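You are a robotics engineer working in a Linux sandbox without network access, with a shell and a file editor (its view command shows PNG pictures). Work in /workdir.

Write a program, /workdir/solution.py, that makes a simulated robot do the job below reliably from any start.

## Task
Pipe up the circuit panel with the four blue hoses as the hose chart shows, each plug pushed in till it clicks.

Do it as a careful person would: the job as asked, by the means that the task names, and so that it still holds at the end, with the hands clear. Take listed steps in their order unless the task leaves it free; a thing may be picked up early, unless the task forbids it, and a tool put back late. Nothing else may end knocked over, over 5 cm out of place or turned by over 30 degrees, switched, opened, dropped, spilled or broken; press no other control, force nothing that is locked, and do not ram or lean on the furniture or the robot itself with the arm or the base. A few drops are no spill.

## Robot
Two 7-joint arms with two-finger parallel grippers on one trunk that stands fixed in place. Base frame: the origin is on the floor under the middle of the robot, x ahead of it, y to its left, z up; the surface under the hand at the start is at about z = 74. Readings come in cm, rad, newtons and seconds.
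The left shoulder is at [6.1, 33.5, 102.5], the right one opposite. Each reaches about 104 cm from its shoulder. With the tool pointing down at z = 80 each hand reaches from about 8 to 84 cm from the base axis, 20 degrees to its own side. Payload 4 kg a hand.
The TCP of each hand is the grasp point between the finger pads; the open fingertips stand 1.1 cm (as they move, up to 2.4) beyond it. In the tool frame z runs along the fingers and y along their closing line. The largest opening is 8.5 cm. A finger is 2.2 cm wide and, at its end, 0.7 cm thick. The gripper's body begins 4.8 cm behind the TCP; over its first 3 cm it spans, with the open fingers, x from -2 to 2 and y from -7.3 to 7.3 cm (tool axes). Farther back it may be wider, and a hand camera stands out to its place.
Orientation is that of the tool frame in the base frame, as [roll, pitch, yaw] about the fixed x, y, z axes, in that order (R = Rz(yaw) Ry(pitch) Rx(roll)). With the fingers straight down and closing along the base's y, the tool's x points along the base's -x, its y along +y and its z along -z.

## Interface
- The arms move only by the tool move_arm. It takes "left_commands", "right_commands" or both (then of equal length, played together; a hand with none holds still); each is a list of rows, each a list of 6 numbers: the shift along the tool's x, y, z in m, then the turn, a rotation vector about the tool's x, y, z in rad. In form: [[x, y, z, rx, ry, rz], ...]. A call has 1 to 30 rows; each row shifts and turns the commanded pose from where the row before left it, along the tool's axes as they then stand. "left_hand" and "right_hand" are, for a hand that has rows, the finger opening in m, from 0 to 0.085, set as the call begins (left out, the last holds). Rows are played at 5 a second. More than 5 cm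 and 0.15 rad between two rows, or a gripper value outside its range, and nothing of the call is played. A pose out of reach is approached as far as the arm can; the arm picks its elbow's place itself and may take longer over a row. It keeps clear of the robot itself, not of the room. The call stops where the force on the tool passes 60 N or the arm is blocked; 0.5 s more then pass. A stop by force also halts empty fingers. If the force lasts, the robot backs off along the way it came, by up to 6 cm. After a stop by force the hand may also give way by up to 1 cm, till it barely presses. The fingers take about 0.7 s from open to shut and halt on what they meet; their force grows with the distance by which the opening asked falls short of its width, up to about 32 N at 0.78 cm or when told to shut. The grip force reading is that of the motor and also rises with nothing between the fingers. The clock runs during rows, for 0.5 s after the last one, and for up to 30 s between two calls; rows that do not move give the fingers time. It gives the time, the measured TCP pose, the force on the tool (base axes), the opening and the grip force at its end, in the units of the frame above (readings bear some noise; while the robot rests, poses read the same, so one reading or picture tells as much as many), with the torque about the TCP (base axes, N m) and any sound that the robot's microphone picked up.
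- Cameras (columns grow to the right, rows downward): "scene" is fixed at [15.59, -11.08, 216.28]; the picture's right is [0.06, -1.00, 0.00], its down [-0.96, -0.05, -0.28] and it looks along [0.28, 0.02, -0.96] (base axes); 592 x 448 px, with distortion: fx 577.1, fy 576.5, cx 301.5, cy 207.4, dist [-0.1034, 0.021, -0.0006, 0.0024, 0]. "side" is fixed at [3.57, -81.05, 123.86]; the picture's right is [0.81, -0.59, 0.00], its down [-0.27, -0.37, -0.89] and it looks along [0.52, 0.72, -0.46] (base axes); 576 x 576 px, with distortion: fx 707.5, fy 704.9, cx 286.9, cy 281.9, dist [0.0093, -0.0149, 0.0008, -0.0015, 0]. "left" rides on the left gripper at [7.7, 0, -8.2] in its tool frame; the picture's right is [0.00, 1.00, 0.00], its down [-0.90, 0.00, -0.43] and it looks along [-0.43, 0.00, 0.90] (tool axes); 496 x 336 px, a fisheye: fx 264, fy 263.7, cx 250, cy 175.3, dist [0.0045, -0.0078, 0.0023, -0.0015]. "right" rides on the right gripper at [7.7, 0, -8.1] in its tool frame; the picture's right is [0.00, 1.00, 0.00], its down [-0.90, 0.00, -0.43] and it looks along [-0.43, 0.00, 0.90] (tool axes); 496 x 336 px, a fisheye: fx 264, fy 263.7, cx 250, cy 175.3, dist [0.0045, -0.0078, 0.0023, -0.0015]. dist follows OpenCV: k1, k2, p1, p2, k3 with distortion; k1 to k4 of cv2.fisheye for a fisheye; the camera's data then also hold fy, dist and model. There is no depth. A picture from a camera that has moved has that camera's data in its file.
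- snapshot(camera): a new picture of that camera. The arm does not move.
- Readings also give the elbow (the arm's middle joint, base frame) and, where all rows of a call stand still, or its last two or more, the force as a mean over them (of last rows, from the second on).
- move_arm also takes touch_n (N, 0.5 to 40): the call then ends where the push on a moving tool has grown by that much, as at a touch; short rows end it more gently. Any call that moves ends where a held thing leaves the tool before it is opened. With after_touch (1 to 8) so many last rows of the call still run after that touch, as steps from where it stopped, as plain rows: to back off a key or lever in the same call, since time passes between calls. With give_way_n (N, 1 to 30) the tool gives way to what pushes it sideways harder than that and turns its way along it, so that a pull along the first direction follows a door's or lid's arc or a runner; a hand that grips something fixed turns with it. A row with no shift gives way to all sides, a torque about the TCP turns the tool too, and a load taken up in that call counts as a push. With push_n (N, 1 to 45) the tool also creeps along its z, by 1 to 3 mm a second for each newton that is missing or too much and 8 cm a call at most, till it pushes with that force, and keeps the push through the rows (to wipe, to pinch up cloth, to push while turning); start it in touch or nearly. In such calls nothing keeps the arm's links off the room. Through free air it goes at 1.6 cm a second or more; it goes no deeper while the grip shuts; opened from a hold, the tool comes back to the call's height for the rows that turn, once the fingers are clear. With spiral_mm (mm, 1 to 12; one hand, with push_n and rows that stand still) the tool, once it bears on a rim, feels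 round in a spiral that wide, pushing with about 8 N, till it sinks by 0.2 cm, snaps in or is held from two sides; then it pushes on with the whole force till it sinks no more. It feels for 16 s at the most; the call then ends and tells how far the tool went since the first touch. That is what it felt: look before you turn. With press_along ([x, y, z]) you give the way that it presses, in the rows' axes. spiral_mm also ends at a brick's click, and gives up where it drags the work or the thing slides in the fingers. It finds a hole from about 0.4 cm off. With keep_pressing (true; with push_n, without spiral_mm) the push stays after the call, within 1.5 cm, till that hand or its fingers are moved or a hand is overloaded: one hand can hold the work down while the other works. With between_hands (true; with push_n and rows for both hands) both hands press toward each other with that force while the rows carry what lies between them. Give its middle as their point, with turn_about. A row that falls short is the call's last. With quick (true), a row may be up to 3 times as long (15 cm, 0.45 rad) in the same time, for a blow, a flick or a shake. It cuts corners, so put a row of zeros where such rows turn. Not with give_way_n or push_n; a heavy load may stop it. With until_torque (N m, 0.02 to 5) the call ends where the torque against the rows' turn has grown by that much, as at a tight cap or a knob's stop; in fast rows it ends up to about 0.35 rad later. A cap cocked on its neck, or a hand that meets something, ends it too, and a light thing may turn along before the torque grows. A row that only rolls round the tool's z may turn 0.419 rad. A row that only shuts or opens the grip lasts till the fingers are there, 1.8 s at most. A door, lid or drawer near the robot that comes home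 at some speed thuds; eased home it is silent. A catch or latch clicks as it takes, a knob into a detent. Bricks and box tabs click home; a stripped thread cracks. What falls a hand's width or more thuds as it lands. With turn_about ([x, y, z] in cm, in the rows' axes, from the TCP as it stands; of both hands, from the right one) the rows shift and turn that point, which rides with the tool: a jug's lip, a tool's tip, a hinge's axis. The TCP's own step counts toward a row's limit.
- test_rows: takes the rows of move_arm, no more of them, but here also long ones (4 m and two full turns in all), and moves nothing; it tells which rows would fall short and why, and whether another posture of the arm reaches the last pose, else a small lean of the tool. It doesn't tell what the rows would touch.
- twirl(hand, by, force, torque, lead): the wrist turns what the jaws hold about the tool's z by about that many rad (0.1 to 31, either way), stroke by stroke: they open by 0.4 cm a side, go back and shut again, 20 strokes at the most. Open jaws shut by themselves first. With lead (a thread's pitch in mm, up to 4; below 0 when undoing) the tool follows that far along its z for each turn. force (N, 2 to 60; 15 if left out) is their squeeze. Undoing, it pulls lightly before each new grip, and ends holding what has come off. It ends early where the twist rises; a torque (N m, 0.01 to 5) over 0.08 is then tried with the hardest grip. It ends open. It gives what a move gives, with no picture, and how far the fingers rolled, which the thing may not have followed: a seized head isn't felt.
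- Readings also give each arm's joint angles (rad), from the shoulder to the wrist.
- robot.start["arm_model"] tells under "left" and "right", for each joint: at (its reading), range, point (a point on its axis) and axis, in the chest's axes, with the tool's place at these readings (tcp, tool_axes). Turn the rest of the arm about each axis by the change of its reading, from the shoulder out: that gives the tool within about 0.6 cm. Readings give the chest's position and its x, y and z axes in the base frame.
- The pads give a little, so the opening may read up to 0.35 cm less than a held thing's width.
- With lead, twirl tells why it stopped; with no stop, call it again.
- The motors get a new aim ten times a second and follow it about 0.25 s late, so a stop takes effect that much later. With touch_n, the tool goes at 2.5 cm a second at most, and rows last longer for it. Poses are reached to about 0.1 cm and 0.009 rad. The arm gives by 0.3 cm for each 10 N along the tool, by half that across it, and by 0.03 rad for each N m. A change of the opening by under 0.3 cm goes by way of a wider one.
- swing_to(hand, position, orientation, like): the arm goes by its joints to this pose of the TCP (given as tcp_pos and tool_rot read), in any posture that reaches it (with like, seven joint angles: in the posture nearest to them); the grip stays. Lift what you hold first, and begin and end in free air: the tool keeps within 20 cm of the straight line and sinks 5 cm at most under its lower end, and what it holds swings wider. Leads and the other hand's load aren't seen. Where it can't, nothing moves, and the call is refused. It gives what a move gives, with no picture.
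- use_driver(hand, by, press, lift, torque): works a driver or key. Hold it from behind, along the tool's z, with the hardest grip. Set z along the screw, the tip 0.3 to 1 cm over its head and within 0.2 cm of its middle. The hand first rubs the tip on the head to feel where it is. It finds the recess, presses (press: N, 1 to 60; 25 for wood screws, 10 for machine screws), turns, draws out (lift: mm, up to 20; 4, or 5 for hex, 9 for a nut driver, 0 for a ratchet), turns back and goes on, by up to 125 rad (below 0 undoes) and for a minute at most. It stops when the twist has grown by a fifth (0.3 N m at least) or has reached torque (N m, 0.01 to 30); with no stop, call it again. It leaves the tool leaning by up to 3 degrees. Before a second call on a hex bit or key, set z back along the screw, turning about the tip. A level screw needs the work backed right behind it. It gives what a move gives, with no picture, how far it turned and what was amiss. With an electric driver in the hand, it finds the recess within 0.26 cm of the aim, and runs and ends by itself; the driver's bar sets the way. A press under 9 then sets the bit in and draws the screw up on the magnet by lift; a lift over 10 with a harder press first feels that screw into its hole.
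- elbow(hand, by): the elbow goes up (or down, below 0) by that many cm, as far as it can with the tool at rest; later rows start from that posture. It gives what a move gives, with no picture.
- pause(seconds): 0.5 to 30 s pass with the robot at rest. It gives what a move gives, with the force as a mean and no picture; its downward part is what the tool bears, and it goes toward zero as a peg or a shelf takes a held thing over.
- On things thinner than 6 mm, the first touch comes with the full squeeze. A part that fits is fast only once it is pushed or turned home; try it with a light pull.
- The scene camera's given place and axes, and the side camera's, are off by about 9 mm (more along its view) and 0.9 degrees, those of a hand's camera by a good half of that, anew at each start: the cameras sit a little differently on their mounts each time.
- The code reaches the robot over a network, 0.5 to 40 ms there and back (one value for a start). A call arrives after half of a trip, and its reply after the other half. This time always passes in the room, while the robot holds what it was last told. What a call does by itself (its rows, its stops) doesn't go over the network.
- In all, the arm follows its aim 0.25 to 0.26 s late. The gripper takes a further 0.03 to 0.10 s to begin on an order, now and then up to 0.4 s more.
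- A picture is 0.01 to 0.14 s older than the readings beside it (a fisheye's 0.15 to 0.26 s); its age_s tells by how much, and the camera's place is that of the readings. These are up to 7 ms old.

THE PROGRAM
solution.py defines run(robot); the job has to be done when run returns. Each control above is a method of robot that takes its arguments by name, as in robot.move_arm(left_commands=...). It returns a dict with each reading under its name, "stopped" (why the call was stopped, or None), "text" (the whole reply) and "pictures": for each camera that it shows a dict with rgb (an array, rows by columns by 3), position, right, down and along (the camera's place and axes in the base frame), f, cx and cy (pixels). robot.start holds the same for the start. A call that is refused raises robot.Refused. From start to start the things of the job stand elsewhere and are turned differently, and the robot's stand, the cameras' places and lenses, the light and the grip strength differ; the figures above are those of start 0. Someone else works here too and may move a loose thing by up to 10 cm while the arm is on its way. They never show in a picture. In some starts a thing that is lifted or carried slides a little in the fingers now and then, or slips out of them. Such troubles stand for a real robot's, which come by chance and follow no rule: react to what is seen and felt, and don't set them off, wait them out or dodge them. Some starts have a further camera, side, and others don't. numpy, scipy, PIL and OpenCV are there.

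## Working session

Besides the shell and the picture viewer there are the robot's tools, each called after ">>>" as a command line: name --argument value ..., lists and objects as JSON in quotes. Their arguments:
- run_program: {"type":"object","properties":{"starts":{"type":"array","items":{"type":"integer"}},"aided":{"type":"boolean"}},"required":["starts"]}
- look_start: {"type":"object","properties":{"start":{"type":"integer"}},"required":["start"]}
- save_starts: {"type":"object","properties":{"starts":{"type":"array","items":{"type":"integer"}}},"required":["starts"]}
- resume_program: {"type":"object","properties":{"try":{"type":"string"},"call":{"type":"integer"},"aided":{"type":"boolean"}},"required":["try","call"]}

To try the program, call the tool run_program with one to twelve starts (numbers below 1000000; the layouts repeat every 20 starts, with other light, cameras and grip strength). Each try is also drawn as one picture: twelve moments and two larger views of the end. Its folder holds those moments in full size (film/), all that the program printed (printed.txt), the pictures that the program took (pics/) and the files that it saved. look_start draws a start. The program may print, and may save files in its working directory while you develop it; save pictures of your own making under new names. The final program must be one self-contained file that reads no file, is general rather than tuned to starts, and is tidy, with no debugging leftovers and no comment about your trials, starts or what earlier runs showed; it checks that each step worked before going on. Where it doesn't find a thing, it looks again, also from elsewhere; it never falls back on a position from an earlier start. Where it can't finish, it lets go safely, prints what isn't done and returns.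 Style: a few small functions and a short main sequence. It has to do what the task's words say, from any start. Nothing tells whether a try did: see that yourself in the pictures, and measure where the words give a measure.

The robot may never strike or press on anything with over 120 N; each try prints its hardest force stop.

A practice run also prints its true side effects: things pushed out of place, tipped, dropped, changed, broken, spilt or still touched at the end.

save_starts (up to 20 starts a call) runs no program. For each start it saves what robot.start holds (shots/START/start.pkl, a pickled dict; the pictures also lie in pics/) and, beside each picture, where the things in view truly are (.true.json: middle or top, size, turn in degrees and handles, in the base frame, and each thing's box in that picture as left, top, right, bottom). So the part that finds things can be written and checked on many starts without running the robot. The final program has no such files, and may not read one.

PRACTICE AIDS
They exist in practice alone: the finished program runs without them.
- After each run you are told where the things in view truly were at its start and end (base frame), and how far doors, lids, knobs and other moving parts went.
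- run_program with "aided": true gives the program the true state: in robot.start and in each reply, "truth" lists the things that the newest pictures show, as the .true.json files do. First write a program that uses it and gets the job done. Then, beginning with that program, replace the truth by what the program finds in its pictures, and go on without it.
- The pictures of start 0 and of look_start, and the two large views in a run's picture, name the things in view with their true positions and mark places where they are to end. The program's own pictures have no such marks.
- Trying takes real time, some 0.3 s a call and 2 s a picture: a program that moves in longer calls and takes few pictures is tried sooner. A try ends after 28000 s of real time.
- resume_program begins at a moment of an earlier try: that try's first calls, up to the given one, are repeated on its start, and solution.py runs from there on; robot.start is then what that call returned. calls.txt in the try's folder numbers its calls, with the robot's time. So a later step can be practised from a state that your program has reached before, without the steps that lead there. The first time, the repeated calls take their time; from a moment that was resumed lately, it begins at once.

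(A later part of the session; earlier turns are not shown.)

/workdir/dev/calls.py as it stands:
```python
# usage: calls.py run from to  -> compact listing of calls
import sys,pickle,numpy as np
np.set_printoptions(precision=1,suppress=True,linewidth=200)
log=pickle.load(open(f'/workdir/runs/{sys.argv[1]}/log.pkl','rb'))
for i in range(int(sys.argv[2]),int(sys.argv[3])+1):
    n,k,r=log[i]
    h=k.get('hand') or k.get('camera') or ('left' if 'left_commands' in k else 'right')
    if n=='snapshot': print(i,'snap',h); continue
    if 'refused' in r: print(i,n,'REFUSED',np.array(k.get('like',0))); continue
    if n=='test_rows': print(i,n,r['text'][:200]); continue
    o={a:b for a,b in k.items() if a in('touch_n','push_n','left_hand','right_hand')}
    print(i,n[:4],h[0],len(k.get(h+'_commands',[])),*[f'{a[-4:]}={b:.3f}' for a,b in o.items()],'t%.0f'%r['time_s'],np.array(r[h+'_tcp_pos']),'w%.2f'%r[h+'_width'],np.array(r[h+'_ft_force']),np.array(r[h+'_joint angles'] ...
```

```bash
cd /workdir; cat src/b_panel.py src/c_chart.py src/d_hoses.py
```

```text
# ---------------------------------------------------------------- the panel
# Panel axes: origin on the table under port A, x toward the chart, y toward the gauge.

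PORTS = {"AIR": (10.7, 15.3, 6.65), "REAR": (11.0, 3.3, 7.25), "FRONT": (11.0, -9.7, 7.25), "G": (0.2, 15.3, 5.85),
         "P": (0, 5, 6.25), "A": (0, 0, 6.25), "B": (0, -5, 6.25), "IN": (0, -13, 5.65), "OUT": (0, -19, 5.65)}
PARTS = {"plate": (5.1, -1.2, 11.2, 22.0, 1.25), "air": (10.7, 15.3, 2.2, 2.8, 4.85), "valve": (0, 0, 2.0, 7.5, 4.45),
         "throttle": (0, -16, 1.8, 5.0, 3.85), "coil": (0, 8.7, 1.5, 1.2, 4.1), "gauge": (0.2, 17, 1.8, 3.2, 4.1),
         "rear": (11, 3.3, 1.6, 1.6, 5.45), "front": (11, -9.7, 1.6, 1.6, 5.45), "barrel": (11, -3.2, 1.2, 5, 4.8),
         "rod": (11, -15, 0.4, 4, 3.9), "knob": (11, -19.3, 0.9, 1.2, 4.4)}  # middle, half sizes, height


def block_colours(rgb):
    """Maps of what is red, blue and yellow."""
    red, blue = chroma(rgb)
    return np.stack([(red > 0.5) & (blue > -0.45), (blue > 0.22) & (red < -0.25),
                     (blue < -0.42) & (red > -0.05) & (red < 0.45)], -1).astype(np.float32)


def panel_roughly(views):
    """(x, y, z, yaw) of the panel from its three coloured blocks, or None."""
    floor = grid(np.arange(15, 75, 0.5), np.arange(-50, 50, 0.5), [TABLE_Z + 4.4])[:, :, 0]
    colours = np.max([view.sample(block_colours(view.rgb), floor) for view in views], 0)
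    around = grid(*[np.arange(-48, 49) * 0.5] * 2)
    best, found = 0.35, None
    for yaw in range(-30, 31, 2):
        local, score = around @ turn("z", yaw)[:2, :2], 0
        for k, part in enumerate(("air", "valve", "throttle")):
            beyond = (np.abs(local - PARTS[part][:2]) - PARTS[part][2:4]).max(-1)
            inside, rim = beyond < 0, (beyond >= 0) & (beyond < 2)
            kernel = inside / inside.sum() - rim / rim.sum()
            score = score + cv2.filter2D(colours[..., k], -1, kernel, borderType=cv2.BORDER_CONSTANT) / 3
        if score.max() > best:
            best, found = score.max(), np.r_[floor.reshape(-1, 3)[score.argmax(), :2], TABLE_Z, yaw]
    return found


def on_panel(panel, points):
    return np.asarray(points, float) @ turn("z", panel[3]).T + panel[:3]


def part_points(panel, name):
    x, y, half_x, half_y, top = PARTS[name]
    return on_panel(panel, box_points([(x - half_x, y - half_y, 1.25), (x + half_x, y + half_y, top)], 1.0))


def ground(panel, points, margin=0.0):
    """The height of the table or the panel under points, with the panel's parts widened by a margin."""
    local = (points - panel[:3]) @ turn("z", panel[3])
    height = np.zeros(points.shape[:-1])
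    for x, y, half_x, half_y, top in [*PARTS.values(), *[(x, y, 0.75, 0.75, z) for x, y, z in PORTS.values()]]:
        inside = (np.abs(local[..., 0] - x) < half_x + margin) & (np.abs(local[..., 1] - y) < half_y + margin)
        height = np.maximum(height, inside * top)
    return panel[2] + height


def sight_bore(view, port, reach):
    """The pixel of the dark bore in its bright ring within reach of a port's place, or None."""
    ticks = np.arange(-round(reach / 0.04) - 14, round(reach / 0.04) + 15) * 0.04
    patch = view.sample(view.rgb.mean(2, dtype=np.float32), port + grid(ticks, ticks, [0])[:, :, 0])
    radius = np.linalg.norm(grid(*[np.arange(-14, 15) * 0.04] * 2), axis=-1)
    ring = np.clip((radius - 0.32) / 0.25 + 0.5, 0, 1).astype(np.float32)
    scores = cv2.matchTemplate(patch, ring, cv2.TM_CCOEFF_NORMED, mask=(radius < 0.56).astype(np.float32))
    scores = np.where(np.abs(scores) <= 1, scores, 0)
    i, j = np.unravel_index(scores[2:-2, 2:-2].argmax(), (len(scores) - 4,) * 2)
    near = scores[i:i + 5, j:j + 5]
    if near[2, 2] < max(0.85, near.max()):
        return None
    spot = np.average(grid(np.arange(i, i + 5), np.arange(j, j + 5)), (0, 1), np.maximum(near - near.max() + 0.04, 0))
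    return view.project(port + np.r_[(spot - len(scores) // 2) * 0.04, 0])


def fit_panel(panel, views, mounts):
    """Fits the panel's place and the cameras' mounts (in place) to the bores that the views show.

    Returns the panel and, for each mount, the number of bores that agree with it."""
    owner = [next(k for k, mount in enumerate(mounts) if view.mount is mount) for view in views]
    for reach, scale in ((1.8, 2.0), (0.6, 0.5), (0.3, 0.3)):
        sights = [(k, view, i, sight_bore(view, port, reach)) for k, view in zip(owner, views)
                  for i, port in enumerate(on_panel(panel, list(PORTS.values())))]
        sights = [sight for sight in sights if sight[3] is not None]

        def misfit(x):
            ports, trial = on_panel(x[:4], list(PORTS.values())), x[4:].reshape(-1, 6)
            return np.concatenate([(trial * [0.1, 0.1, 0.1, 6, 6, 6]).ravel()]
                                  + [view.project(ports[i], trial[k]) - uv for k, view, i, uv in sights])

        fit = least_squares(misfit, np.concatenate([panel, *mounts]), loss="cauchy", f_scale=scale, x_scale="jac")
        panel = fit.x[:4]
        for mount, value in zip(mounts, fit.x[4:].reshape(-1, 6)):
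            mount[:] = value
    good = np.abs(fit.fun[6 * len(mounts):]).reshape(-1, 2).max(1) < 0.7
    return panel, np.bincount([sight[0] for sight, ok in zip(sights, good) if ok], minlength=len(mounts))


# ---------------------------------------------------------------- the chart
# It leans back on its stand and shows the panel a little smaller. Its place is (x, y, yaw) of its lower edge.

CHART_LEAN, CHART_SCALE, CHART_ORIGIN = np.radians(29), 0.885, np.array([12.0, 1.0])


def on_chart(chart, points):
    """Where the chart (or each of many charts) shows these points of the panel."""
    up, left = np.moveaxis(points * CHART_SCALE + CHART_ORIGIN, -1, 0)
    x, y, yaw = (c.reshape(c.shape + (1,) * up.ndim) for c in np.moveaxis(chart, -1, 0))
    back, cos, sin = up * np.sin(CHART_LEAN), np.cos(np.radians(yaw)), np.sin(np.radians(yaw))
    return np.stack(np.broadcast_arrays(x + back * cos - left * sin, y + back * sin + left * cos,
                                        TABLE_Z + up * np.cos(CHART_LEAN)), -1)


def find_chart(view, panel):
    """The chart's place from the three coloured blocks drawn on it, or None."""
    red, blue = chroma(cv2.GaussianBlur(view.rgb, (0, 0), 0.8))
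    square = np.array([(1, 0.6), (1, -0.6), (-1, 0.6), (-1, -0.6), (0.6, 1), (-0.6, 1), (0.6, -1), (-0.6, -1)])
    charts = grid(panel[0] + np.arange(13, 50, 1.5), np.arange(-45, 45, 1.5), np.arange(-40, 41, 5)).reshape(-1, 3)
    for gap, step in ((1.1, 0.4), (0.6, 0.1), (0.4, 0)):
        score = 1
        for part, colour in (("air", red), ("valve", blue - red), ("throttle", -blue)):
            middle, half = np.reshape(PARTS[part][:4], (2, 2))
            inside, outside = (view.sample(colour, on_chart(charts, middle + square * (half + d))) for d in (-gap, gap))
            score = score * np.maximum(np.sort(inside - outside)[:, :7].mean(1), 0)
        chart = charts[score.argmax()]
        charts = chart + grid(*[np.arange(-5, 6) * step] * 3).reshape(-1, 3) * [1, 1, 3]
    return chart if score.max() > 0.02 else None


def read_chart(view, chart):
    """The four pairs of ports that the chart joins by straight or bowed blue lines, or None."""
    red, blue = chroma(view.rgb)
    lines = cv2.dilate(cv2.morphologyEx(blue - red, cv2.MORPH_TOPHAT, np.ones((9, 9))), np.ones((3, 3)))
    t, bows = np.linspace(0, 1, 40)[:, None], np.arange(-8, 8.1, 0.25)[:, None, None]
    strength = {}
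    for pair in itertools.combinations(PORTS, 2):
        a, b = (np.array(PORTS[name][:2], float) for name in pair)
        paths = a + t * (b - a) + 4 * t * (1 - t) * bows * unit(b - a)[::-1] * [1, -1]
        between = np.minimum(t, 1 - t)[:, 0] * np.linalg.norm(b - a) > 1.1
        strength[pair] = np.percentile(view.sample(lines, on_chart(chart, paths[:, between])), 6, axis=1).max()
    best = sorted(strength, key=strength.get, reverse=True)
    distinct = strength[best[3]] > max(0.15, 2.5 * strength[best[4]])
    return best[:4] if distinct and len(set(sum(best[:4], ()))) == 8 else None


# ---------------------------------------------------------------- plugs and hoses
# A plug's place is (x, y, z, yaw, pitch): the middle of its black body and the way its tip points.

PLUG_RADIUS, PLUG_TIP, PLUG_TAIL, SEATED = 0.65, 2.3, 1.65, 1.3
HOSE_LENGTH, HALF_STEPS = 44.7, 30


def tip_way(plug):
    yaw, pitch = np.radians(np.moveaxis(plug[..., 3:], -1, 0))
    return np.stack([np.cos(yaw) * np.cos(pitch), np.sin(yaw) * np.cos(pitch), np.sin(pitch)], -1)


def plug_likeness(views, plugs):
    """How well each of these places fits a black barrel with a hose behind it; about 1 for a true plug."""
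    middle, axis = plugs[:, None, :3], tip_way(plugs)[:, None]
    length, across = grid([-1.0, -0.35, 0.35, 1.0], [-1, 1]).reshape(-1, 2, 1).transpose(1, 0, 2)
    end, beside = grid([-1, 1], [-0.45, 0.45]).reshape(-1, 2, 1).transpose(1, 0, 2)
    total, weight = 0, 0
    for view in views:
        sight = middle - view.place()[0]
        normal = np.cross(axis, unit(sight))
        sine = np.maximum(np.linalg.norm(normal, axis=-1, keepdims=True), 0.3)
        cosine = (axis * unit(sight)).sum(-1, keepdims=True)
        normal, bulge = unit(normal), 0.47 * np.where(end > 0, np.abs(cosine), -cosine)
        outline = [np.concatenate([length * axis + across * (PLUG_RADIUS + gap) * normal,
                                   end * (1.3 + (bulge + gap) / sine) * axis + beside * normal], 1) for gap in (-0.22, 0.22)]
        inside, outside, line = (view.sample(view.maps, middle + points) for points in
                                 (*outline, np.array([[-2.0], [-2.6], [-3.2], [2.0]]) * axis))
        edge = inside[..., 0] - outside[..., 0]
        score = 0.6 * (edge + 0.4 * inside[..., 1])[:, :8].mean(1) + 0.4 * edge[:, 8:].mean(1) + line[..., 1] @ [0.15, 0.1, 0.05, -0.1]
        seen = outside[..., 2].min(1) * 900 / (sight[:, 0] ** 2).sum(1).clip(400)
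        total, weight = total + seen * score, weight + seen
    return total / (weight + 0.1)


def fit_plug(views, panel, plug, spread):
    """The best place near a guess, and its likeness; a plug that can lie flat is taken to do so."""
    fits = []
    for flat in (True, False):
        best, random = np.array(plug, float), np.random.default_rng(0)
        for shrink in 0.7 ** np.arange(8):
            trials = best + random.normal(size=(200, 5)) * shrink * [spread, spread, spread, 15, 15]
            lowest = ground(panel, trials[:, :3]) + PLUG_RADIUS
            trials[:, 2], trials[:, 4] = (lowest, 0) if flat else (np.maximum(trials[:, 2], lowest), trials[:, 4])
            best = trials[np.argsort(-plug_likeness(views, trials))[:15]].mean(0)
        fits.append((best, plug_likeness(views, best[None])[0]))
    return fits[0] if fits[0][1] > fits[1][1] - 0.06 else fits[1]


def find_plugs(views, panel):
    """The places of the plugs that the views show on the table and the panel."""
    space = grid(panel[0] + np.arange(-22, 36, 0.5), np.arange(-70, 70, 0.5), panel[2] + np.arange(0.65, 9, 0.6))
    black, _, clear = np.moveaxis([view.sample(cv2.blur(view.maps, (3, 3)), space) for view in views], -1, 0)
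    dark = np.where(clear.sum(0) > 1.9, (black + 1 - clear).min(0), 0) * (space[..., 2] > ground(panel, space) + 0.4)
    dark = cv2.blur(dark.astype(np.float32), (2, 2), anchor=(0, 0)) * 0.3 + dark * 0.7
    seeds = space[dark > 0.6]
    ways = grid(np.arange(0, 360, 20), [-50, -25, 0, 25]).reshape(-1, 2)
    trials = np.concatenate([np.repeat(seeds, len(ways), 0), np.tile(ways, (len(seeds), 1))], 1)
    likeness = plug_likeness(views, trials) if len(trials) else np.zeros(1)
    fits = []
    while likeness.max() > 0.45:
        seed = trials[likeness.argmax()]
        fits.append(fit_plug(views, panel, seed, 0.4))
        likeness[np.linalg.norm((trials[:, :3] - seed[:3]) * [1, 1, 0.3], axis=1) < 1.3] = 0
    plugs, known = [], [part_points(panel, name).mean(0) + 0.6 * UP for name in ("coil", "knob")]
    for plug, score in sorted(fits, key=lambda fit: -fit[1]):
        offsets = np.array(known) - plug[:3]
        in_line = any(np.linalg.norm(np.cross(offsets, unit(plug[:3] - view.place()[0])), axis=1).min() < 1.4 for view in views)
        if score > (0.85 if in_line else 0.6) and np.linalg.norm(offsets, axis=1).min() > 1.2:
            plugs.append(plug)
            known.append(plug[:3])
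    return plugs


def follow_hose(evidence, panel, plug, steps=HALF_STEPS):
    """Many trial paths from a plug to the middle of its hose or farther, with their scores and last directions."""
    bends = grid(np.radians([-38, -26, -15, -6, 0, 6, 15, 26, 38]), np.radians([-35, -14, 0, 14, 35])).reshape(-1, 2)
    ways, scores = -tip_way(plug)[None], np.zeros(1)
    paths = (plug[:3] + PLUG_TAIL * ways)[:, None]
    for _ in range(steps):
        across = unit(np.cross(ways, UP) + [1e-6, 0, 0])[:, None]
        trials = unit(ways[:, None] + np.tan(bends[:, :1]) * across + np.tan(bends[:, 1:]) * np.cross(across, ways[:, None]))
        points = paths[:, -1:] + HOSE_LENGTH / 2 / HALF_STEPS * trials
        height = points[..., 2] - ground(panel, points, -0.2) - 0.2
        hose, weight = np.moveaxis(sum(view.sample(image, points) for view, image in evidence), -1, 0)
        gain = (hose + 0.12) / (weight + 0.3)
        gain -= 0.7 * (bends ** 2).sum(1) + 0.012 * height.clip(0, 8) + 2 * (-height - 0.1).clip(0)
        points, trials, totals = points.reshape(-1, 3), trials.reshape(-1, 3), (scores[:, None] + gain).ravel()
        keep = best_of_each(np.c_[points, trials] * 2, totals, 1)[:2500]
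        retraced = np.linalg.norm((paths[keep // len(bends), :-3] - points[keep, None]) * [1, 1, 0.25], axis=2) < 0.65
        totals[keep] -= 0.5 * retraced.any(1)
        keep = keep[best_of_each(points[keep] / 2, totals[keep], 25)[:500]]
        paths, ways, scores = np.concatenate([paths[keep // len(bends)], points[keep, None]], 1), trials[keep], totals[keep]
    return paths, scores, ways


def best_of_each(cells, scores, count):
    """The indices of the few best scores in each cell of a unit grid, the best first."""
    keys = np.rint(cells).astype(np.int64) @ 1000 ** np.arange(cells.shape[1], dtype=np.int64)
    order = np.lexsort((-scores, keys))
    order = order[np.arange(len(order)) - np.searchsorted(keys[order], keys[order]) < count]
    return order[np.argsort(-scores[order])]


def join_halves(one, other):
    """The rating (near 0.8 for a true hose) and the course of the best hose made of two halves."""
    gaps = np.linalg.norm(one[0][:, None, -1] - other[0][:, -1], axis=2)
    ratings = one[1][:, None] + other[1] - 3 * gaps.clip(0.3, 8) - 3 * (1 + one[2] @ other[2].T)
    j = ratings.argmax(1)
    shared = np.linalg.norm(one[0][:, :-2, None] - other[0][j, None, :-2], axis=3).min(2) < 0.5
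    ratings = ratings.max(1) - 0.4 * shared.sum(1)
    i = ratings.argmax()
    return ratings[i] / (2 * HALF_STEPS), np.concatenate([one[0][i], other[0][j[i], -2::-1]])


def hose_evidence(view, panel):
    """How much each pixel speaks for a hose, and its weight; the fingers and the blue valve have none."""
    image, weight = cv2.GaussianBlur(view.maps[..., 1], (0, 0), 0.8), view.clear.copy()
    view.paint(weight, part_points(panel, "valve"), 0)
    return np.dstack([weight * image / np.maximum(cv2.dilate(image, np.ones((5, 5))), 0.3), weight])


def pair_off(evidence, panel, plugs, anchors, expected):
    """Which plugs share a hose: for the index of each plug, the index of the other one and the course to it.

    `anchors` are seated plugs, counted after the loose ones; their other ends are likely near the `expected` place."""
    halves = [follow_hose(evidence, panel, end) for end in plugs + anchors]
    gains, courses = {}, {}
    for i, j in itertools.combinations(range(len(halves)), 2):
        if i < len(plugs):
            rating, courses[i, j] = join_halves(halves[i], halves[j])
            nearness = np.exp(-np.sum((plugs[i][:2] - expected) ** 2) / 100)
            gains[i, j] = rating - 0.55 + 0.15 * nearness * (j >= len(plugs))
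    trace("ratings", {k: round(float(v), 2) for k, v in gains.items() if v > -0.15})  #D
    partners = {}
    for i, j in best_matching(gains, list(range(len(halves))))[1]:
        partners[i], partners[j] = (j, courses[i, j]), (i, courses[i, j][::-1])
    return partners


def whole_course(evidence, panel, plug):
    """The likeliest course of a hose of which only one plug is known."""
    paths, scores, _ = follow_hose(evidence, panel, plug, 2 * HALF_STEPS)
    return paths[scores.argmax()]


def best_matching(gains, ends):
    """The total gain and the pairs of the best way to pair ends off."""
    if len(ends) < 2:
        return 0, []
    options = [best_matching(gains, ends[1:])]
    for other in ends[1:]:
        if gains.get((ends[0], other), 0) > 0:
            gain, pairs = best_matching(gains, [end for end in ends[1:] if end != other])
            options.append((gain + gains[ends[0], other], pairs + [(ends[0], other)]))
    return max(options, key=lambda option: option[0])
```

```bash
cd /workdir; cat src/e_plan.py; cat dev/hook.py dev/build.py dev/tr.sh; ls
```

```text
# ---------------------------------------------------------------- planning
# A plug is taken with the fingers slanted over its hose, so that it stands upright when they slant the other way.

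BODY_BOXES = np.array([[(-2, -7, -9), (2, 7, -5)], [(-3.8, -4.3, -14), (3.8, 4.3, -7.5)], [(-4.7, -4.7, -36), (4.7, 4.7, -14)],
                       [(0, -5, -19), (9, 5, -14.5)], [(6.5, -1.6, -11.6), (10.3, 1.6, -7.6)], [(-6, -1.6, -12), (-3.8, 1.6, -9)]])
OPENING, CELL = 2.4, 0.25
CARRY_Z, HANGING_Z, TOUCHDOWN_Z = TABLE_Z + 19, TABLE_Z + 52, TABLE_Z + 40
FINGERTIPS = np.concatenate([box_points(box, 0.4) for width in (1.3, OPENING) for box in finger_boxes(width)[[0, 4]]])
HAND_FINE, HAND_COARSE = (np.concatenate([box_points(box, spacing) for box in (*finger_boxes(OPENING)[[1, 2, 3, 5, 6, 7]], *BODY_BOXES)])
                          for spacing in (1.0, 3.0))


class Obstacles:
    """Height maps of what the hand must not touch, of a berth around that, and of the hoses; also the places already tried."""

    def __init__(self, panel, chart, plugs, courses, tried):
        self.panel, self.tried = panel, tried
        cells = grid(np.arange(0, 120, CELL), np.arange(-90, 90, CELL), [0])[:, :, 0]
        back, left, _ = np.moveaxis((cells - [*chart[:2], 0]) @ turn("z", chart[2]), -1, 0)
        stand = (np.abs(left) < 22) * (back < 21) * np.clip((back + 1) / np.tan(CHART_LEAN), 0, 28)
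        hard = np.maximum(ground(panel, cells), panel[2] + np.maximum(stand, 17 * (cells[..., 0] < 16))).astype(np.float32)
        self.hoses = np.zeros_like(hard)
        for plug in plugs:
            self.raise_to(hard, plug[:3] + np.linspace(-PLUG_TAIL, 1.3, 12)[:, None] * tip_way(plug), PLUG_RADIUS)
        for course in courses:
            self.raise_to(self.hoses, np.linspace(course[:-1], course[1:], 4).reshape(-1, 3), 0.3)
        self.hard, self.berth = cv2.dilate(hard, np.ones((3, 3))), cv2.dilate(hard, np.ones((13, 13))) + 1

    @staticmethod
    def raise_to(heights, points, radius):
        for x, y, z in points[np.argsort(points[:, 2])]:
            spot = np.zeros((9, 9), np.float32)
            cv2.circle(spot, (4, 4), round(radius / CELL - 0.2), z + radius, -1)
            window = heights[max(round(x / CELL) - 4, 0):, max(round((y + 90) / CELL) - 4, 0):][:9, :9]
            np.maximum(window, spot[:len(window), :window.shape[1]], out=window)

    @staticmethod
    def depth(heights, points):
        """How far each point lies under a height map."""
        i, j = (np.clip(np.rint((points[..., k] + 90 * k) / CELL).astype(int), 0, heights.shape[k] - 1) for k in (0, 1))
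        return heights[i, j] - points[..., 2]

    def cost(self, grip, plug):
        """What speaks against the hand holding a plug at this place; the fingertips may come up to a port under it."""
        p, R = grip.pose(plug)
        tips, body = p + FINGERTIPS @ R.T, p + HAND_FINE @ R.T
        if plug[4] == -90:
            tips = tips[np.abs(tips - plug[:3])[:, :2].max(1) > 1.2]
        if self.depth(self.hard, tips).max() > 0 or self.depth(self.hard, body).max() > -0.2:
            return np.inf
        tries = sum(np.linalg.norm((plug - place)[:2]) < 1.2 and abs(wrapped(plug[3] - place[3])) < 25 for place in self.tried)
        return (0.6 * np.clip(self.depth(self.berth, body).max(), 0, 2) + 0.4 * np.clip(self.depth(self.hoses, body).max() + 0.5, 0, 4)
                + (3 if plug[4] == -90 else 8) * np.clip(4 * self.depth(self.hoses, tips).max(), 0, 1) + grip.dislike + 1.5 * tries)

    def clear(self, p, R):
        """Whether the hand keeps a good way off in all of these poses."""
        points = p[..., None, :] + np.concatenate([HAND_COARSE, FINGERTIPS[::40]]) @ np.swapaxes(R, -1, -2)
        return self.depth(self.berth, points).max() < 0


class Grip:
    """How a plug sits in the fingers: their slant against it, and whether the camera is on the hose's side."""

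    def __init__(self, slant, flipped=True, dislike=0.0):
        self.slant, self.flip, self.dislike = slant, turn("z", 180 * flipped), dislike
        from_corner = np.array([1.05 - 2.2 * np.cos(np.radians(slant)), 0, 0.55]) @ tool_axes(0, slant)
        self.middle = self.flip @ (from_corner + [-1.1, 0, 2.36] if slant else np.array([0, 0, 1.95]))
        self.tip_way = -self.axes(180, 0)[0]

    def axes(self, yaw, pitch):
        return tool_axes(yaw - 180, self.slant + pitch) @ self.flip

    def pose(self, plug):
        """The tool's pose with the plug at this place; standing upright, its yaw points to the hand."""
        R = self.axes(*plug[3:])
        return plug[:3] - R @ self.middle, R

    def place(self, p, R):
        """The plug's place with the tool in this pose."""
        return np.r_[p + R @ self.middle, bearing(R @ self.flip[:, 1]) + 90, np.degrees(np.arcsin(0.999 * R[2] @ self.tip_way))]


SLANTED = [Grip(38), Grip(30, dislike=0.4), Grip(22, dislike=1.0)]
UPRIGHT = [Grip(0, True), Grip(0, False)]

# A move begins in `posture`, takes `plug` unless it is held already, and follows `path` to over `goal`, if there is one.
Move = collections.namedtuple("Move", "cost hand grip plug path goal posture", defaults=[None] * 6)


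def backed(pose, back, up):
    p, R = pose
    return p - back * R[:, 2] + up * UP, R


def approach_path(grip, plug):
    """A pose high over a plug, one from which the camera checks it, and the one that takes it."""
    take = grip.pose(plug)
    return [(take[0] + 22 * UP, grip.axes(plug[3], min(0, 15 - grip.slant))), backed(take, 5, 5), take]


def leaving_path(pose, back):
    return [backed(pose, back, 1), backed(pose, 1.5 * back, 12), backed(pose, 1.5 * back, 18)]


def carry_path(grip, start, goal, anchor):
    """Poses that lift a plug and bring it over its goal, turning it so that its hose to an anchor does not wrap round it."""
    change, (before, after) = goal - start, (bearing(place[:2] - anchor[:2]) for place in (start, goal))
    change[3] = wrapped(goal[3] - after) + wrapped(after - before) - wrapped(start[3] - before)
    places = start + np.linspace(0, 1, 6)[:, None] * change
    places[:, 2] = np.r_[max(min(start[2] + 8, CARRY_Z), start[2]), np.linspace(max(start[2], CARRY_Z), CARRY_Z, 5)]
    return [grip.pose(place) for place in places]


def lifting_path(grip, plug, over):
    """Poses that lift a plug until its hose hangs free over a place."""
    return [grip.pose(plug + [0, 0, 8, 0, 0]), grip.pose(np.r_[over[:2], HANGING_Z, plug[3], -60])]


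def laying_path(grip, spot, goal):
    """Poses that set the lower end of a hanging hose down beyond a spot and draw it from there to over a goal."""
    top = spot[:2] + 3 * heading(spot[3]) + 6 * heading(goal[3])
    return [grip.pose(place) for place in (np.r_[top, HANGING_Z, goal[3], -60], np.r_[top, TOUCHDOWN_Z, goal[3], -60],
                                           np.r_[goal[:2], CARRY_Z - 3, goal[3:]])]


def poses_of(move):
    """All poses of a move, and those of them that lie in free air."""
    before = [] if move.plug is None else approach_path(move.grip, move.plug)
    goal = None if move.goal is None else move.grip.pose(move.goal)
    after = [] if goal is None else [goal, *leaving_path(goal, 6 * (move.goal[4] == -90))]
    return before + move.path + after, before[:2] + move.path


def path_costs(hand, poses, swing):
    """The postures in which a path can be begun, and for each how hard the arm finds it to follow."""
    now = hand.read("joint angles")
    q = postures = hand.chain.postures(*poses[0], now) if swing else now[None]
    costs = hand.chain.swing_cost(now, postures) if swing and len(q) else np.zeros(len(q))
    for p, R in zip(*between(poses, 6, 0.25)) if len(q) else []:
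        for _ in range(2):
            q, error = hand.chain.step(q, p, R)
        costs = np.maximum(costs, np.where(error < 0.05, hand.chain.strain(q), np.inf))
    return zip(postures, costs + 0.05 * np.abs(postures - now).max(1))


def best_moves(obstacles, moves, count=5, swing=True):
    """The best few moves that an arm can make, each with the posture to begin in."""
    ticket, found = itertools.count(), []
    queue = sorted((move.cost, next(ticket), move) for move in moves)
    while queue and queue[0][0] < np.inf and len(found) < count:
        move = heapq.heappop(queue)[2]
        poses, free = poses_of(move)
        if move.posture is not None:
            found.append(move)
        elif obstacles.clear(*between(free, 4, 0.25)):
            for posture, cost in path_costs(move.hand, poses, swing):
                heapq.heappush(queue, (move.cost + cost, next(ticket), move._replace(cost=move.cost + cost, posture=posture)))
    return found


def best_of(plans):
    return sorted(itertools.chain(*plans), key=lambda move: move.cost)[:6]


def seat(panel, port, yaw=0):
    """The place of a plug that is home in a port."""
    return np.r_[on_panel(panel, PORTS[port]) + SEATED * UP, yaw, -90]


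def seats_and_costs(obstacles, grip, port, hose_way):
    """A port's seat turned every way; the hand should lean away from the side on which the hose is to lie."""
    goals = [seat(obstacles.panel, port, yaw) for yaw in range(0, 360, 15)]
    return [(goal, obstacles.cost(grip, goal) + 1 + heading(goal[3]) @ hose_way) for goal in goals]


def free_spots(obstacles, anchor, reaches, scatter):
    """Places on the table, best first, where a plug is easy to take even if it ends up a little off; its hose leads to an anchor."""
    offsets = np.array([(0, 0, 0, 0, 0), (1, 0, 0, 0, 0), (0, 1, 0, 0, 0), (0, 0, 0, 6, 0)]) * scatter
    spots = []
    for way, reach, skew in grid(np.arange(0, 360, 8), reaches, [0] if scatter > 3 else [0, -40, 40]).reshape(-1, 3):
        spot = np.r_[anchor[:2] + reach * heading(way), obstacles.panel[2] + PLUG_RADIUS, way + skew, 0]
        x, y, _ = (spot[:3] - obstacles.panel[:3]) @ turn("z", obstacles.panel[3])
        if 2.5 * scatter - 17 < x < 15 and abs(y) < 52 - 2 * scatter and obstacles.cost(UPRIGHT[0], spot) < np.inf:
            costs = [min(5, *(obstacles.cost(grip, place) for grip in SLANTED[:2])) for place in spot + np.r_[offsets, -offsets]]
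            spots.append((np.mean(costs) + 0.05 * abs(reach - np.mean(reaches)) + 0.01 * abs(skew), spot))
    chosen = []
    for cost, spot in sorted(spots, key=lambda spot: spot[0]):
        if all(np.linalg.norm((spot - other) * [1, 1, 0, 0.1, 0]) > 4.5 for _, other in chosen):
            chosen.append((cost, spot))
    return chosen


def handles(panel, plug, course):
    """Places to pick a loose end up by, on the plug and along its hose, each with its distance from the plug."""
    if plug is not None:
        yield plug, 0
    for k in range(2, 26, 2):
        way = unit(course[k - 1] - course[k + 1])
        if abs(way[2]) < 0.7:
            height = max(course[k, 2] - 0.6, ground(panel, course[k], 1.0) + 0.55)
            yield np.r_[course[k, :2], height, bearing(way), 0], PLUG_TAIL + k * HOSE_LENGTH / 2 / HALF_STEPS


# ---- dev hook
import pickle as _pk, time as _tm, traceback as _tb
_LOG=[]; _T0=_tm.time(); _NOW=[0]
def trace(*a,keep=None):
    with open('trace.txt','a') as f: print(f'#{len(_LOG)-1} t={_NOW[0]:.0f} r={_tm.time()-_T0:.0f}',*[np.round(x,2) if isinstance(x,(float,np.floating)) else x for x in a],file=f)
    if keep is not None: _KEPT.append((len(_LOG)-1,a[0],keep))
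_KEPT=[]
class _Rec:
    def __init__(s, robot):
        s._r=robot; s.start=robot.start; s.Refused=robot.Refused; _LOG.append(('start',{},robot.start))
    def __getattr__(s,name):
        f=getattr(s._r,name)
        def call(**k):
            try: r=f(**k)
            except s.Refused as e:
                _LOG.append((name,k,{'refused':str(e)})); trace(name,'REFUSED',str(e)[:200]); raise
            _LOG.append((name,k,r)); _NOW[0]=r.get('time_s',_NOW[0])
            extra=[l for l in r['text'].splitlines() if l.startswith(('heard','the '))]
            if (r.get('stopped') or extra) and 'spiral_mm' not in k: trace('   >',name,(r.get('stopped') or '')[:160],extra)
            return r
        return call
_run=run
def run(robot):
    np.set_printoptions(precision=2,suppress=True,linewidth=200)
    try: _run(_Rec(robot))
    except Exception:
        trace(_tb.format_exc()); raise
    finally:
        print('sim',round(_NOW[0]),'real',round(_tm.time()-_T0),'cpu',round(_tm.process_time()))
        _pk.dump(_LOG,open('log.pkl','wb')); _pk.dump(_KEPT,open('kept.pkl','wb'))
import sys,glob,re
src=''.join(open(f).read() for f in sorted(glob.glob('/workdir/src/*.py')))
if sys.argv[1:]==['final']:
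    src=''.join(l for l in src.splitlines(True) if not l.rstrip().endswith('#D'))
else:
    for f in sys.argv[1:]: src+=open(f).read()
    src+=open('/workdir/dev/hook.py').read()
open('/workdir/solution.py','w').write(src); compile(src,'solution.py','exec'); print(len(src.splitlines()),'lines')
#!/bin/bash
# tr.sh run [from-call] [to-call]
awk -v a=${2:-0} -v b=${3:-99999} '{n=substr($1,2)+0; if (n>=a && n<=b) print}' /workdir/runs/$1/trace.txt | grep -v -E " (ratings|laying|down|check|hover|panel|chart) " | sed -E 's/ t=[0-9]+ r=[0-9]+//; s/stopped in row [0-9]+ \([a-z ]+\)://; s/; the commanded.*//; s/\.0([],])/\1/g; s/, /,/g; s/ +/ /g' | cut -c1-${W:-200}
dev
pics
runs
shots
solution.py
src
src_v1
src_v2
start0
v
```

```bash
cd /workdir; for s in 0 1; do echo == $s; W=170 dev/tr.sh 009_start$s; done
```

```text
== 0
#27 survey right 0 [2,-30,194,0]0 [-8,-37,220,0]1 [-12,-34,219,0]1 [3,-34,193,0]0 [-9,28,232,20]4 [-8,25,194,0]4
#29 lift 1.75 [ 1.54 -29.61 0.65 193.75 0. ] 38
#34 width 1.3 2.5
#35 width 1.3 26.0
#38 lay IN [ 1.03 -43.98 0.65 272. 0. ] 2.14 120.0 [ 0.34 0.1 0.58 1.08 0.22 1.71 -0.76]
#49 held [0.04 0.53] 0.9
#51 pushed [ 0.02 0.07 -0.71] ['heard: snap'] 7.7 [ 0.2 -0.1 0.6]
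#60 survey right 1 [0,-43,257,0]IN [-9,-37,220,0]1 [-12,-34,219,0]1
#62 second right 2.06 300.0 38 [-0.68 0.49 -0.75 1.6 0.61 1.3 1.12]
#67 width 1.22 1.1
#68 width 1.22 24.0
#71 held [ 0.13 -0.35] 0.84
#73 pushed [ 0.11 -0.12 -0.05] ['heard: snap'] 4.1 [-1.2 0.6 0.9]
#82 survey right 2 [-12,-34,219,0]0 [-9,-37,219,0]0 [-8,24,233,20]2 [-9,28,246,24]2
#84 lift 1.93 [ -8.52 -37.36 0.65 219.14 0. ] 38
#89 width 1.32 1.9
#90 width 1.32 25.8
#93 lay FRONT [ 3.46 -39.82 0.65 256. 0. ] 2.48 120.0 [ 0.4 0.14 0.54 1.04 0.24 1.75 -0.86]
#104 held [0.03 0.32] 0.85
#106 pushed [ 0.13 0.15 -0.31] ['heard: snap'] 13.1 [-0.5 -0.4 0.9]
#115 survey right 3 [1,-40,295,0]FRONT
#117 second right 2.55 270.0 38 [ 0.57 0.33 0.93 1.83 -0.09 0.93 2.36]
#122 width 1.3 1.0
#123 width 1.3 25.7
#126 held [ 0.08 -0.41] 0.93
#128 pushed [ 0.08 -0.13 -0.76] ['heard: snap'] 4.9 [1.3 0.2 0.7]
#138 survey left 4 [-10,30,194,0]0 [-5,37,195,0]1 [-8,25,194,0]0 [-6,42,195,0]1
#140 lift 1.61 [ -9.6 30.04 0.65 193.79 0. ] 38
#145 width 1.27 3.3
#146 width 1.27 27.1
#149 lay REAR [12.1 34.24 0.65 88. 0. ] 3.53 180.0 [-0.65 0.27 -1.1 0.99 0.38 1.65 -0.29]
#160 held [ 0.06 -3.57] 0.69
#162 pushed [-0.12 -0.03 -0.32] ['heard: snap'] 5.3 [-0.2 -0.4 -0.3]
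#171 survey left 5 [13,31,101,0]REAR [-5,37,195,0]1 [-6,42,196,0]1 [18,16,201,25]3
#173 second left 2.04 105.0 30 [ 0.05 0.8 -0.61 1. 0.62 1.63 0.81]
#178 width 1.2 0.1
#179 width 1.2 22.0
#182 held [0.02 0.03] 0.88
#184 pushed [-0.03 0.09 -0.31] ['heard: snap'] 4.9 [ 0.9 -1. 0.3]
#193 survey left 6 [-5,37,196,0]0 [-6,42,195,0]0
#195 lift 1.58 [ -6.02 41.51 0.65 195.2 0. ] 38
#200 width 1.32 2.9
#201 width 1.32 26.1
#204 lay AIR [11.74 43.24 0.65 88. 0. ] 1.74 210.0 [ 0.11 0.2 0.05 0.95 0.2 1.67 -0.53]
#215 held [ 0.13 -0.5 ] 0.75
#217 pushed [-0.15 -0.07 -0.66] ['heard: snap'] 5.0 [0.4 0.5 1.1]
#226 survey left 7 [10,41,110,0]AIR
#228 second left 1.09 75.0 38 [ 0. 0.64 -0.26 1.2 0.37 1.47 0.94]
#233 width 1.21 1.0
#234 width 1.21 22.7
#237 held [ 0.03 -0.27] 0.79
#239 pushed [ 0.04 0.03 -0.04] ['heard: snap'] 3.9 [ 0.3 -0.4 1.1]
#249 survey right 8
== 1
#27 survey right 0 [-11,-24,157,0]0 [-13,-29,157,0]0 [2,-43,211,0]2 [0,-39,203,0]2 [3,38,125,-9]4 [-8,31,242,25]5 [-7,28,210,0]5
#29 lift 1.3 [-12.9 -28.73 0.65 156.67 0. ] 38
#34 width 1.29 2.0
#35 width 1.29 17.6
#38 lay IN [ 13.54 -40.86 0.65 296. 0. ] 3.02 120.0 [ 0.27 0.35 0.6 0.77 0.07 1.8 -0.75]
#49 held [-0.02 0.54] 0.82
#51 pushed [ 0.02 0. -0.46] ['heard: snap'] 5.5 [-0.1 0.1 1. ]
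#60 survey right 1 [0,-39,206,0]0 [14,-39,313,0]IN [2,-43,211,0]0 [-7,29,210,0]3
#62 lay out right 3.4 [ 10.71 -35.59 0.55 -46.51 0. ] [ -9.93 11.45 0.65 112. 0. ] False
#66 width 1.16 0.1
#67 width 0.26 25.6
#80 survey left 1 [-7,29,210,0]0 [-8,33,184,0]0 [-12,16,106,0]IN [3,40,145,0]3 [0,36,150,0]3 [-1,-39,206,0]5 [2,-43,212,0]5
#82 second left 0.59 45.0 38 [0.93 0.34 0.05 1.68 0.09 1.36 0.39]
#87 width 1.21 1.1
#88 width 1.19 15.0
#91 held [0.13 4.09] 0.73
#93 pushed [ 0.13 0.11 -0.14] ['heard: snap'] 6.3 [-0.6 -0.3 0.2]
#103 survey right 2 [0,-39,205,0]0 [2,-43,211,0]0 [3,40,141,0]2 [-7,29,212,0]2 [-8,31,226,23]4
#105 lift 1.83 [ -0.33 -39.13 0.65 205.34 0. ] 38
#110 width 1.24 2.4
#111 width 1.24 17.0
#114 lay FRONT [ 12.05 -40.72 0.65 272. 0. ] 2.4 135.0 [-0.24 0.16 -0.16 0.99 0.27 1.68 -0.62]
#125 held [-0.06 1.05] 0.77
#127 pushed [ 0.06 0.04 -0.53] ['heard: snap'] 5.5 [1.2 0.1 0.7]
#136 survey right 3 [12,-41,255,0]FRONT
#138 second right 1.74 255.0 38 [-0.63 0.73 -1. 1.36 0.82 1.53 0.93]
#143 width 1.18 0.1
#144 width 1.18 14.2
#147 held [-0.08 -0.78] 0.67
#149 pushed [ 0.04 -0. -0.16] ['heard: snap'] 4.5 [0. 0.5 1.3]
#159 survey left 4 [3,40,146,0]0 [-8,33,185,0]1 [-7,29,211,0]1 [0,36,149,0]0
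#161 lift 1.6 [ 3.03 40.04 0.65 145.53 0. ] 38
#166 width 1.25 13.5
#167 width 1.25 15.5
#170 lay REAR [12.09 34.24 0.65 88. 0. ] 3.79 195.0 [ 0.32 0.05 0.1 1.12 0.17 1.63 -0.45]
#181 held [0.36 4.97] 0.75
#183 pushed [ 0.59 0.54 -0.21] [] 6.3 [0.8 1. 1.2]
#186 held [ 0.19 12.9 ] 0.86
#193 pushed [-0.09 -0.01 -0.15] ['heard: snap'] 4.6 [-0.2 0.6 0.3]
#202 survey left 5 [-6,33,178,0]0 [-5,29,199,0]0 [11,33,110,0]REAR [19,17,210,21]3
#204 lay out left 4.07 [ 12.89 28.27 0.76 116.63 0. ] [ -7.96 21.58 0.65 176. 0. ] False
#208 width 1.26 0.0
#209 width 0.26 25.7
#220 survey left 5 [-5,29,199,0]0 [-13,23,178,0]REAR [-6,33,178,0]0
#222 second left 1.69 90.0 38 [-0.19 0.36 -0.89 1.82 0.12 1.31 -0.71]
#226 > move_arm the force on the tool changed by as much as was asked
#227 width 1.24 0.3
#228 width 1.2 14.8
#231 held [-0. 0.88] 0.83
#233 pushed [-0. 0.06 -0.32] ['heard: snap'] 4.8 [ 0.5 -0.8 -0.4]
#242 survey left 6 [-6,33,178,0]0 [-5,29,200,0]0
#244 lift 1.65 [ -5.97 33.3 0.65 177.73 0. ] 38
#249 > move_arm the held thing left the tool
#249 width 1.31 2.6
#250 width 1.31 16.7
#253 lay AIR [11.73 43.24 0.65 88. 0. ] 2.16 210.0 [ 0.21 0.07 0.14 1.1 0.2 1.65 -0.55]
#264 held [ 0.12 -0.38] 0.81
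#266 pushed [-0.06 0.02 0.07] ['heard: snap'] 5.1 [ 0.7 0.1 -1.2]
#275 survey left 7 [11,39,112,0]AIR
#277 second left 1.09 75.0 38 [0.21 0.55 0.06 1.34 0.2 1.39 0.97]
#282 width 1.17 1.2
#283 width 1.17 14.4
#286 held [0.05 0.3 ] 0.68
#288 pushed [0.02 0.06 0.13] ['heard: snap'] 3.8 [-0.9 -1.1 -0.8]
#298 survey right 8
```

```bash
cd /workdir; for s in 9 16 19; do echo == $s; W=170 dev/tr.sh 009_start$s | grep -v -E " (width|held) "; done; python dev/calls.py 009_start1 244 254
```

```text
== 9
#27 survey right 0 [-1,-34,149,0]0 [-9,-35,213,0]1 [-11,-31,214,0]1 [2,-30,150,0]0
#29 lift 1.72 [ -8.73 -34.71 0.65 213.06 0. ] 38
#36 TROUBLE the plug was lost or caught on the way
#45 survey right 0 [-1,-34,149,0]0 [-9,-35,215,0]1 [-11,-31,214,0]1 [2,-30,149,0]0
#47 lift 1.96 [-11.32 -30.85 0.65 214.44 0. ] 30
#56 lay IN [ -6.89 -40.17 0.65 256. 0. ] 4.75 255.0 [-1.72 0.53 -2. 1.23 0.04 1.87 1.05]
#67 TROUBLE the plug sits askew in the fingers
#67 put back None
#68 > move_arm the force on the tool changed by as much as was asked
#78 survey left 0 [-1,-34,150,0]0 [5,-7,172,0]1 [4,-26,132,0]0 [-5,-42,249,0]1 [-6,29,191,0]4 [-7,33,197,0]4
#80 lift 3.24 [ 5.28 -6.75 1.9 172.24 0. ] 22
#89 lay B [ 9.53 24.48 0.65 72. 0. ] 16.23 240.0 [ 0.74 0.15 0.4 1.17 0.6 1.68 -1.28]
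#102 pushed [-0.08 -0.15 -0.26] ['heard: snap'] 4.3 [-0.5 0. 0.1]
#111 survey left 1 [-7,29,191,0]0 [-7,33,196,0]0 [-5,39,160,0]2 [-4,42,164,0]2 [11,22,91,-48]B [-1,-34,147,0]5 [4,-26,131,0]5
#113 lay out left 1.2 [ 11.17 21.61 1.57 90.72 -48. ] [-10.16 -30.03 0.65 288. 0. ] True
#132 survey right 1 [-1,-34,147,0]0 [5,-26,132,0]0 [-10,-29,295,0]B
#134 second right 0.51 315.0 38 [ 0.64 0.15 -0.25 1.94 0.3 1.18 1. ]
#145 pushed [ 0.18 -0.17 -0.03] ['heard: snap'] 4.1 [ 0.7 0.2 -0.2]
#154 survey right 2 [-1,-34,147,0]0 [5,-26,131,0]0
#156 lift 1.53 [ -0.63 -33.96 0.65 147.16 0. ] 38
#165 lay FRONT [ 0.42 -35.76 0.65 248. 0. ] 3.8 135.0 [ 1.45 0.02 0.73 1.15 0.39 1.92 -1.35]
#178 pushed [ 0.03 0.12 -0.75] ['heard: snap'] 5.6 [0.8 0.1 1.2]
#187 survey right 3 [1,-39,232,0]FRONT
#189 second right 1.83 270.0 38 [ 0.17 0.41 -0.22 1.58 0.22 1.39 0.45]
#200 pushed [ 0.11 -0.21 -0.47] ['heard: snap'] 5.4 [1.5 1.2 0.5]
#210 survey left 4 [-5,42,164,0]0 [-7,29,190,0]1 [-5,39,160,0]0 [-7,33,196,0]1
#212 lift 1.69 [ -6.63 28.51 0.65 190.29 0. ] 38
#221 lay REAR [ -0.58 31.94 0.65 112. 0. ] 7.07 255.0 [ 0.64 0. 0.56 1.17 0.39 1.88 -1.26]
#234 pushed [-0.1 -0.14 -0.25] ['heard: snap'] 3.6 [0.3 0.3 0.2]
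#243 survey left 5 [-4,42,156,0]0 [-5,37,146,0]0 [4,32,124,0]REAR
#245 second left 4.26 60.0 30 [-0.53 0.49 -0.65 1.56 0.5 1.39 0.75]
#256 pushed [ 0.07 0.08 -0.23] ['heard: snap'] 4.0 [-0.2 -0.3 0.3]
#265 survey left 6 [-5,37,146,0]0 [-5,42,156,0]0
#267 lift 1.39 [ -4.61 36.94 0.65 145.78 0. ] 38
#276 lay AIR [11.82 43.18 0.65 88. 0. ] 5.98 240.0 [ 0.11 0.3 0.65 0.84 0.02 1.73 -0.55]
#289 pushed [-0.23 -0.16 -0.51] ['heard: snap'] 6.1 [ 1.2 0.6 -0.9]
#298 survey left 7 [9,46,108,0]AIR
#300 second left 1.13 60.0 38 [-0.81 0.69 -0.88 1.34 0.77 1.45 1.14]
#311 pushed [ 0. 0.12 -0.27] ['heard: snap'] 4.8 [-0.2 0.1 0. ]
#320 survey left 8
== 16
#27 survey right 0 [-1,-40,206,0]0 [1,-44,206,0]0 [-9,-26,209,0]2 [-12,-22,209,0]2 [-10,24,228,26]4
#29 lift 1.77 [ -1.14 -39.81 0.65 206.13 0. ] 38
#38 lay IN [ 12.28 -38.17 0.65 296. 0. ] 1.86 135.0 [ 0.48 0.2 0.55 0.97 0.15 1.72 -0.69]
#51 pushed [ 0.09 -0.14 -0.66] ['heard: snap'] 4.6 [-0.2 -0.1 1. ]
#60 survey right 1 [9,-41,267,0]IN [-9,-26,209,0]1 [-12,-22,209,0]1
#62 second right 1.58 285.0 38 [-0.37 0.47 -0.54 1.55 0.52 1.27 1.22]
#73 pushed [ 0.08 -0.07 -0.13] ['heard: snap'] 4.0 [-0.2 0.4 1.1]
#82 survey right 2 [-9,-26,209,0]0 [-12,-22,209,0]0 [-10,24,225,25]2
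#84 lift 2.08 [ -9.34 -26.02 0.65 208.95 0. ] 22
#93 lay FRONT [ 0.52 -35.65 0.65 248. 0. ] 6.91 240.0 [-1.74 0.52 -1.59 1.11 -0.11 1.81 1.21]
#106 pushed [ 0.05 0.05 -0.35] ['heard: snap'] 4.7 [0.9 0.8 1.3]
#115 survey right 3 [0,-34,269,0]FRONT
#117 second right 4.34 255.0 22 [-0.37 0.27 -0.65 1.85 0.45 1.19 1.1 ]
#128 pushed [-0.08 -0.04 -0.33] ['heard: snap'] 4.8 [1.2 1.2 0.2]
#138 survey left 4 [0,39,182,0]0 [0,34,182,0]0 [-10,26,179,0]2 [-10,31,179,0]2
#140 lift 0.89 [ -9.71 30.89 0.65 178.91 0. ] 38
#149 lay REAR [12.08 34.29 0.65 88. 0. ] 5.01 195.0 [ 0.42 0.02 0.36 1.15 0.11 1.6 -0.29]
#162 pushed [-0.09 -0.06 -0.43] ['heard: snap'] 4.5 [ 1.3 0.2 -0.1]
#171 survey left 5 [0,39,183,0]0 [0,34,181,0]0 [9,33,109,0]REAR
#173 second left 2.04 90.0 30 [ 0.07 0.5 -0.23 1.44 0.33 1.38 0.86]
#184 pushed [ 0.04 0.07 -0.68] ['heard: snap'] 4.7 [-1.2 -0.1 1.1]
#193 survey left 6 [0,39,183,0]0 [0,34,182,0]0
#195 lift 1.16 [ 0.26 39.05 0.65 182.79 0. ] 38
#204 lay AIR [11.66 43.29 0.65 88. 0. ] 1.73 210.0 [ 0.12 0.06 0.22 1.11 0.14 1.62 -0.4 ]
#217 pushed [ 0.04 -0.06 -0.18] ['heard: snap'] 4.9 [-0.7 0. -0.2]
#226 survey left 7 [16,40,96,0]AIR
#228 second left 1.1 75.0 38 [-0.1 0.6 -0.3 1.29 0.43 1.37 1.21]
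#239 pushed [ 0.08 0.03 -0.9 ] ['heard: snap'] 7.1 [-0.7 -0.4 0.1]
#249 survey right 8
== 19
#27 survey right 0 [-7,-26,157,0]0 [-10,-29,157,0]0 [0,-29,156,0]2 [-2,-34,157,0]2 [-3,26,199,0]4 [5,34,157,0]5 [-5,30,202,0]5
#29 lift 2.01 [ -9.62 -29.43 0.65 157. 0. ] 38
#37 swing_to REFUSED it found no way there; nothing moved
#37 not accepted right [-1.6 0.42 -2.1 1.24 0.03 1.93 1.08]
#37 TROUBLE the arm does not get there
#38 put back [ 7. -47.91 0.65 288. 0. ]
#49 survey right 0 [-2,-34,155,0]0 [0,-30,160,0]0 [11,-38,52,0]2 [7,-48,266,0]3
#51 lift 3.1 [ -1.96 -33.92 0.65 155.23 0. ] 30
#60 lay B [ 10.97 -27.47 0.65 296. 0. ] 7.42 270.0 [-0.58 0.51 -1.05 0.75 -0.06 1.92 1.18]
#73 pushed [-0.03 -0.12 -0.11] ['heard: snap'] 3.8 [1.1 0.3 0.1]
#82 survey right 1 [11,-28,293,0]B [12,-42,34,0]1 [7,-48,242,0]1 [-3,26,198,0]3 [-5,30,199,0]4 [5,34,158,0]4
#84 second right 1.23 315.0 38 [ 0.56 0.43 -0.06 1.55 0.3 1.24 1.26]
#95 pushed [ 0.13 -0.01 -0.41] ['heard: snap'] 7.5 [-0.4 0.3 -0.1]
#104 survey right 2 [12,-42,34,0]0 [7,-48,244,0]0 [-3,26,199,0]2 [-5,30,201,0]3
#104 Traceback (most recent call last):
 File "solution.py",line 1229,in run
 try: _run(_Rec(robot))
 ~~~~^^^^^^^^^^^^^
 File "solution.py",line 1196,in run
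 connect(job,job.pairs[k],side)
 ~~~~~~~^^^^^^^^^^^^^^^^^^^^^^^^^
 File "solution.py",line 1181,in connect
 advance(job,sight,pair,attempt)
 ~~~~~~~^^^^^^^^^^^^^^^^^^^^^^^^^^^
 File "solution.py",line 1170,in advance
 lay_out(job,sight,ends,best_of(plan_lay_out(job,sight,pair,end) for end in ends))
 ~~~~~~~^^^^^^^^^^^^^^^^^^^^^^^^^^^^^^^^^^^^^^^^^^^^^^^^^^^^^
 File "solution.py",line 730,in best_of
 return sorted(itertools.chain(*plans),key=lambda move: move.cost)[:6]
 ~~~~~~~~~~~~~~~^^^^^^^^
 File "solution.py",line 1170,in <genexpr>
 lay_out(job,sight,ends,best_of(plan_lay_out(job,sight,pair,end) for end in ends))
 ~~~~~~~~~~~~^^^^^^^^^^^^^^^^^^^^^^^
 File "solution.py",line 1085,in plan_lay_out
 over,goal = (spot - np.r_[max(back,-spare) * unit((spot - anchor)[:2]),0,0,0] for back in (0,min(distance,5)))
 ^^^^^^^^^^
 File "solution.py",line 1085,in <genexpr>
 over,goal = (spot - np.r_[max(back,-spare) * unit((spot - anchor)[:2]),0,0,0] for back in (0,min(distance,5)))
 ~~~~~^~~~~~~~
ValueError: operands could not be broadcast together with shapes (5,) (3,) 

244 test_rows every row is in reach
245 move l 4 hand=0.024 t673 [40.5 26.2 85.5] w2.35 [0.5 0.2 0.5]   
246 snap left
247 move l 5 ch_n=10.000 t677 [37.4 26.6 78.3] w2.35 [-0.2  0.3  0.3]   
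248 move l 5 ch_n=8.000 t678 [37.5 26.5 76.6] w2.35 [-1.1  0.7  5.9]   
249 move l 1 hand=0.012 t680 [37.6 26.6 76.6] w1.31 [-0.1 -0.5  1.9]  ng left the tool; the commanded pose is now the measured one 
250 move l 1 hand=0.005 t681 [37.6 26.6 76.6] w1.31 [ 0.2 -0.3  3.3]   
251 move l 19 t686 [ 47.2  26.  128.1] w1.31 [ 0.3 -0.3 -0.1]   
252 swin l 0 t696 [ 47.8  35.9 128.1] w1.31 [ 0.1 -1.1  0.2]   
253 test_rows every row is in reach
254 snap left
```

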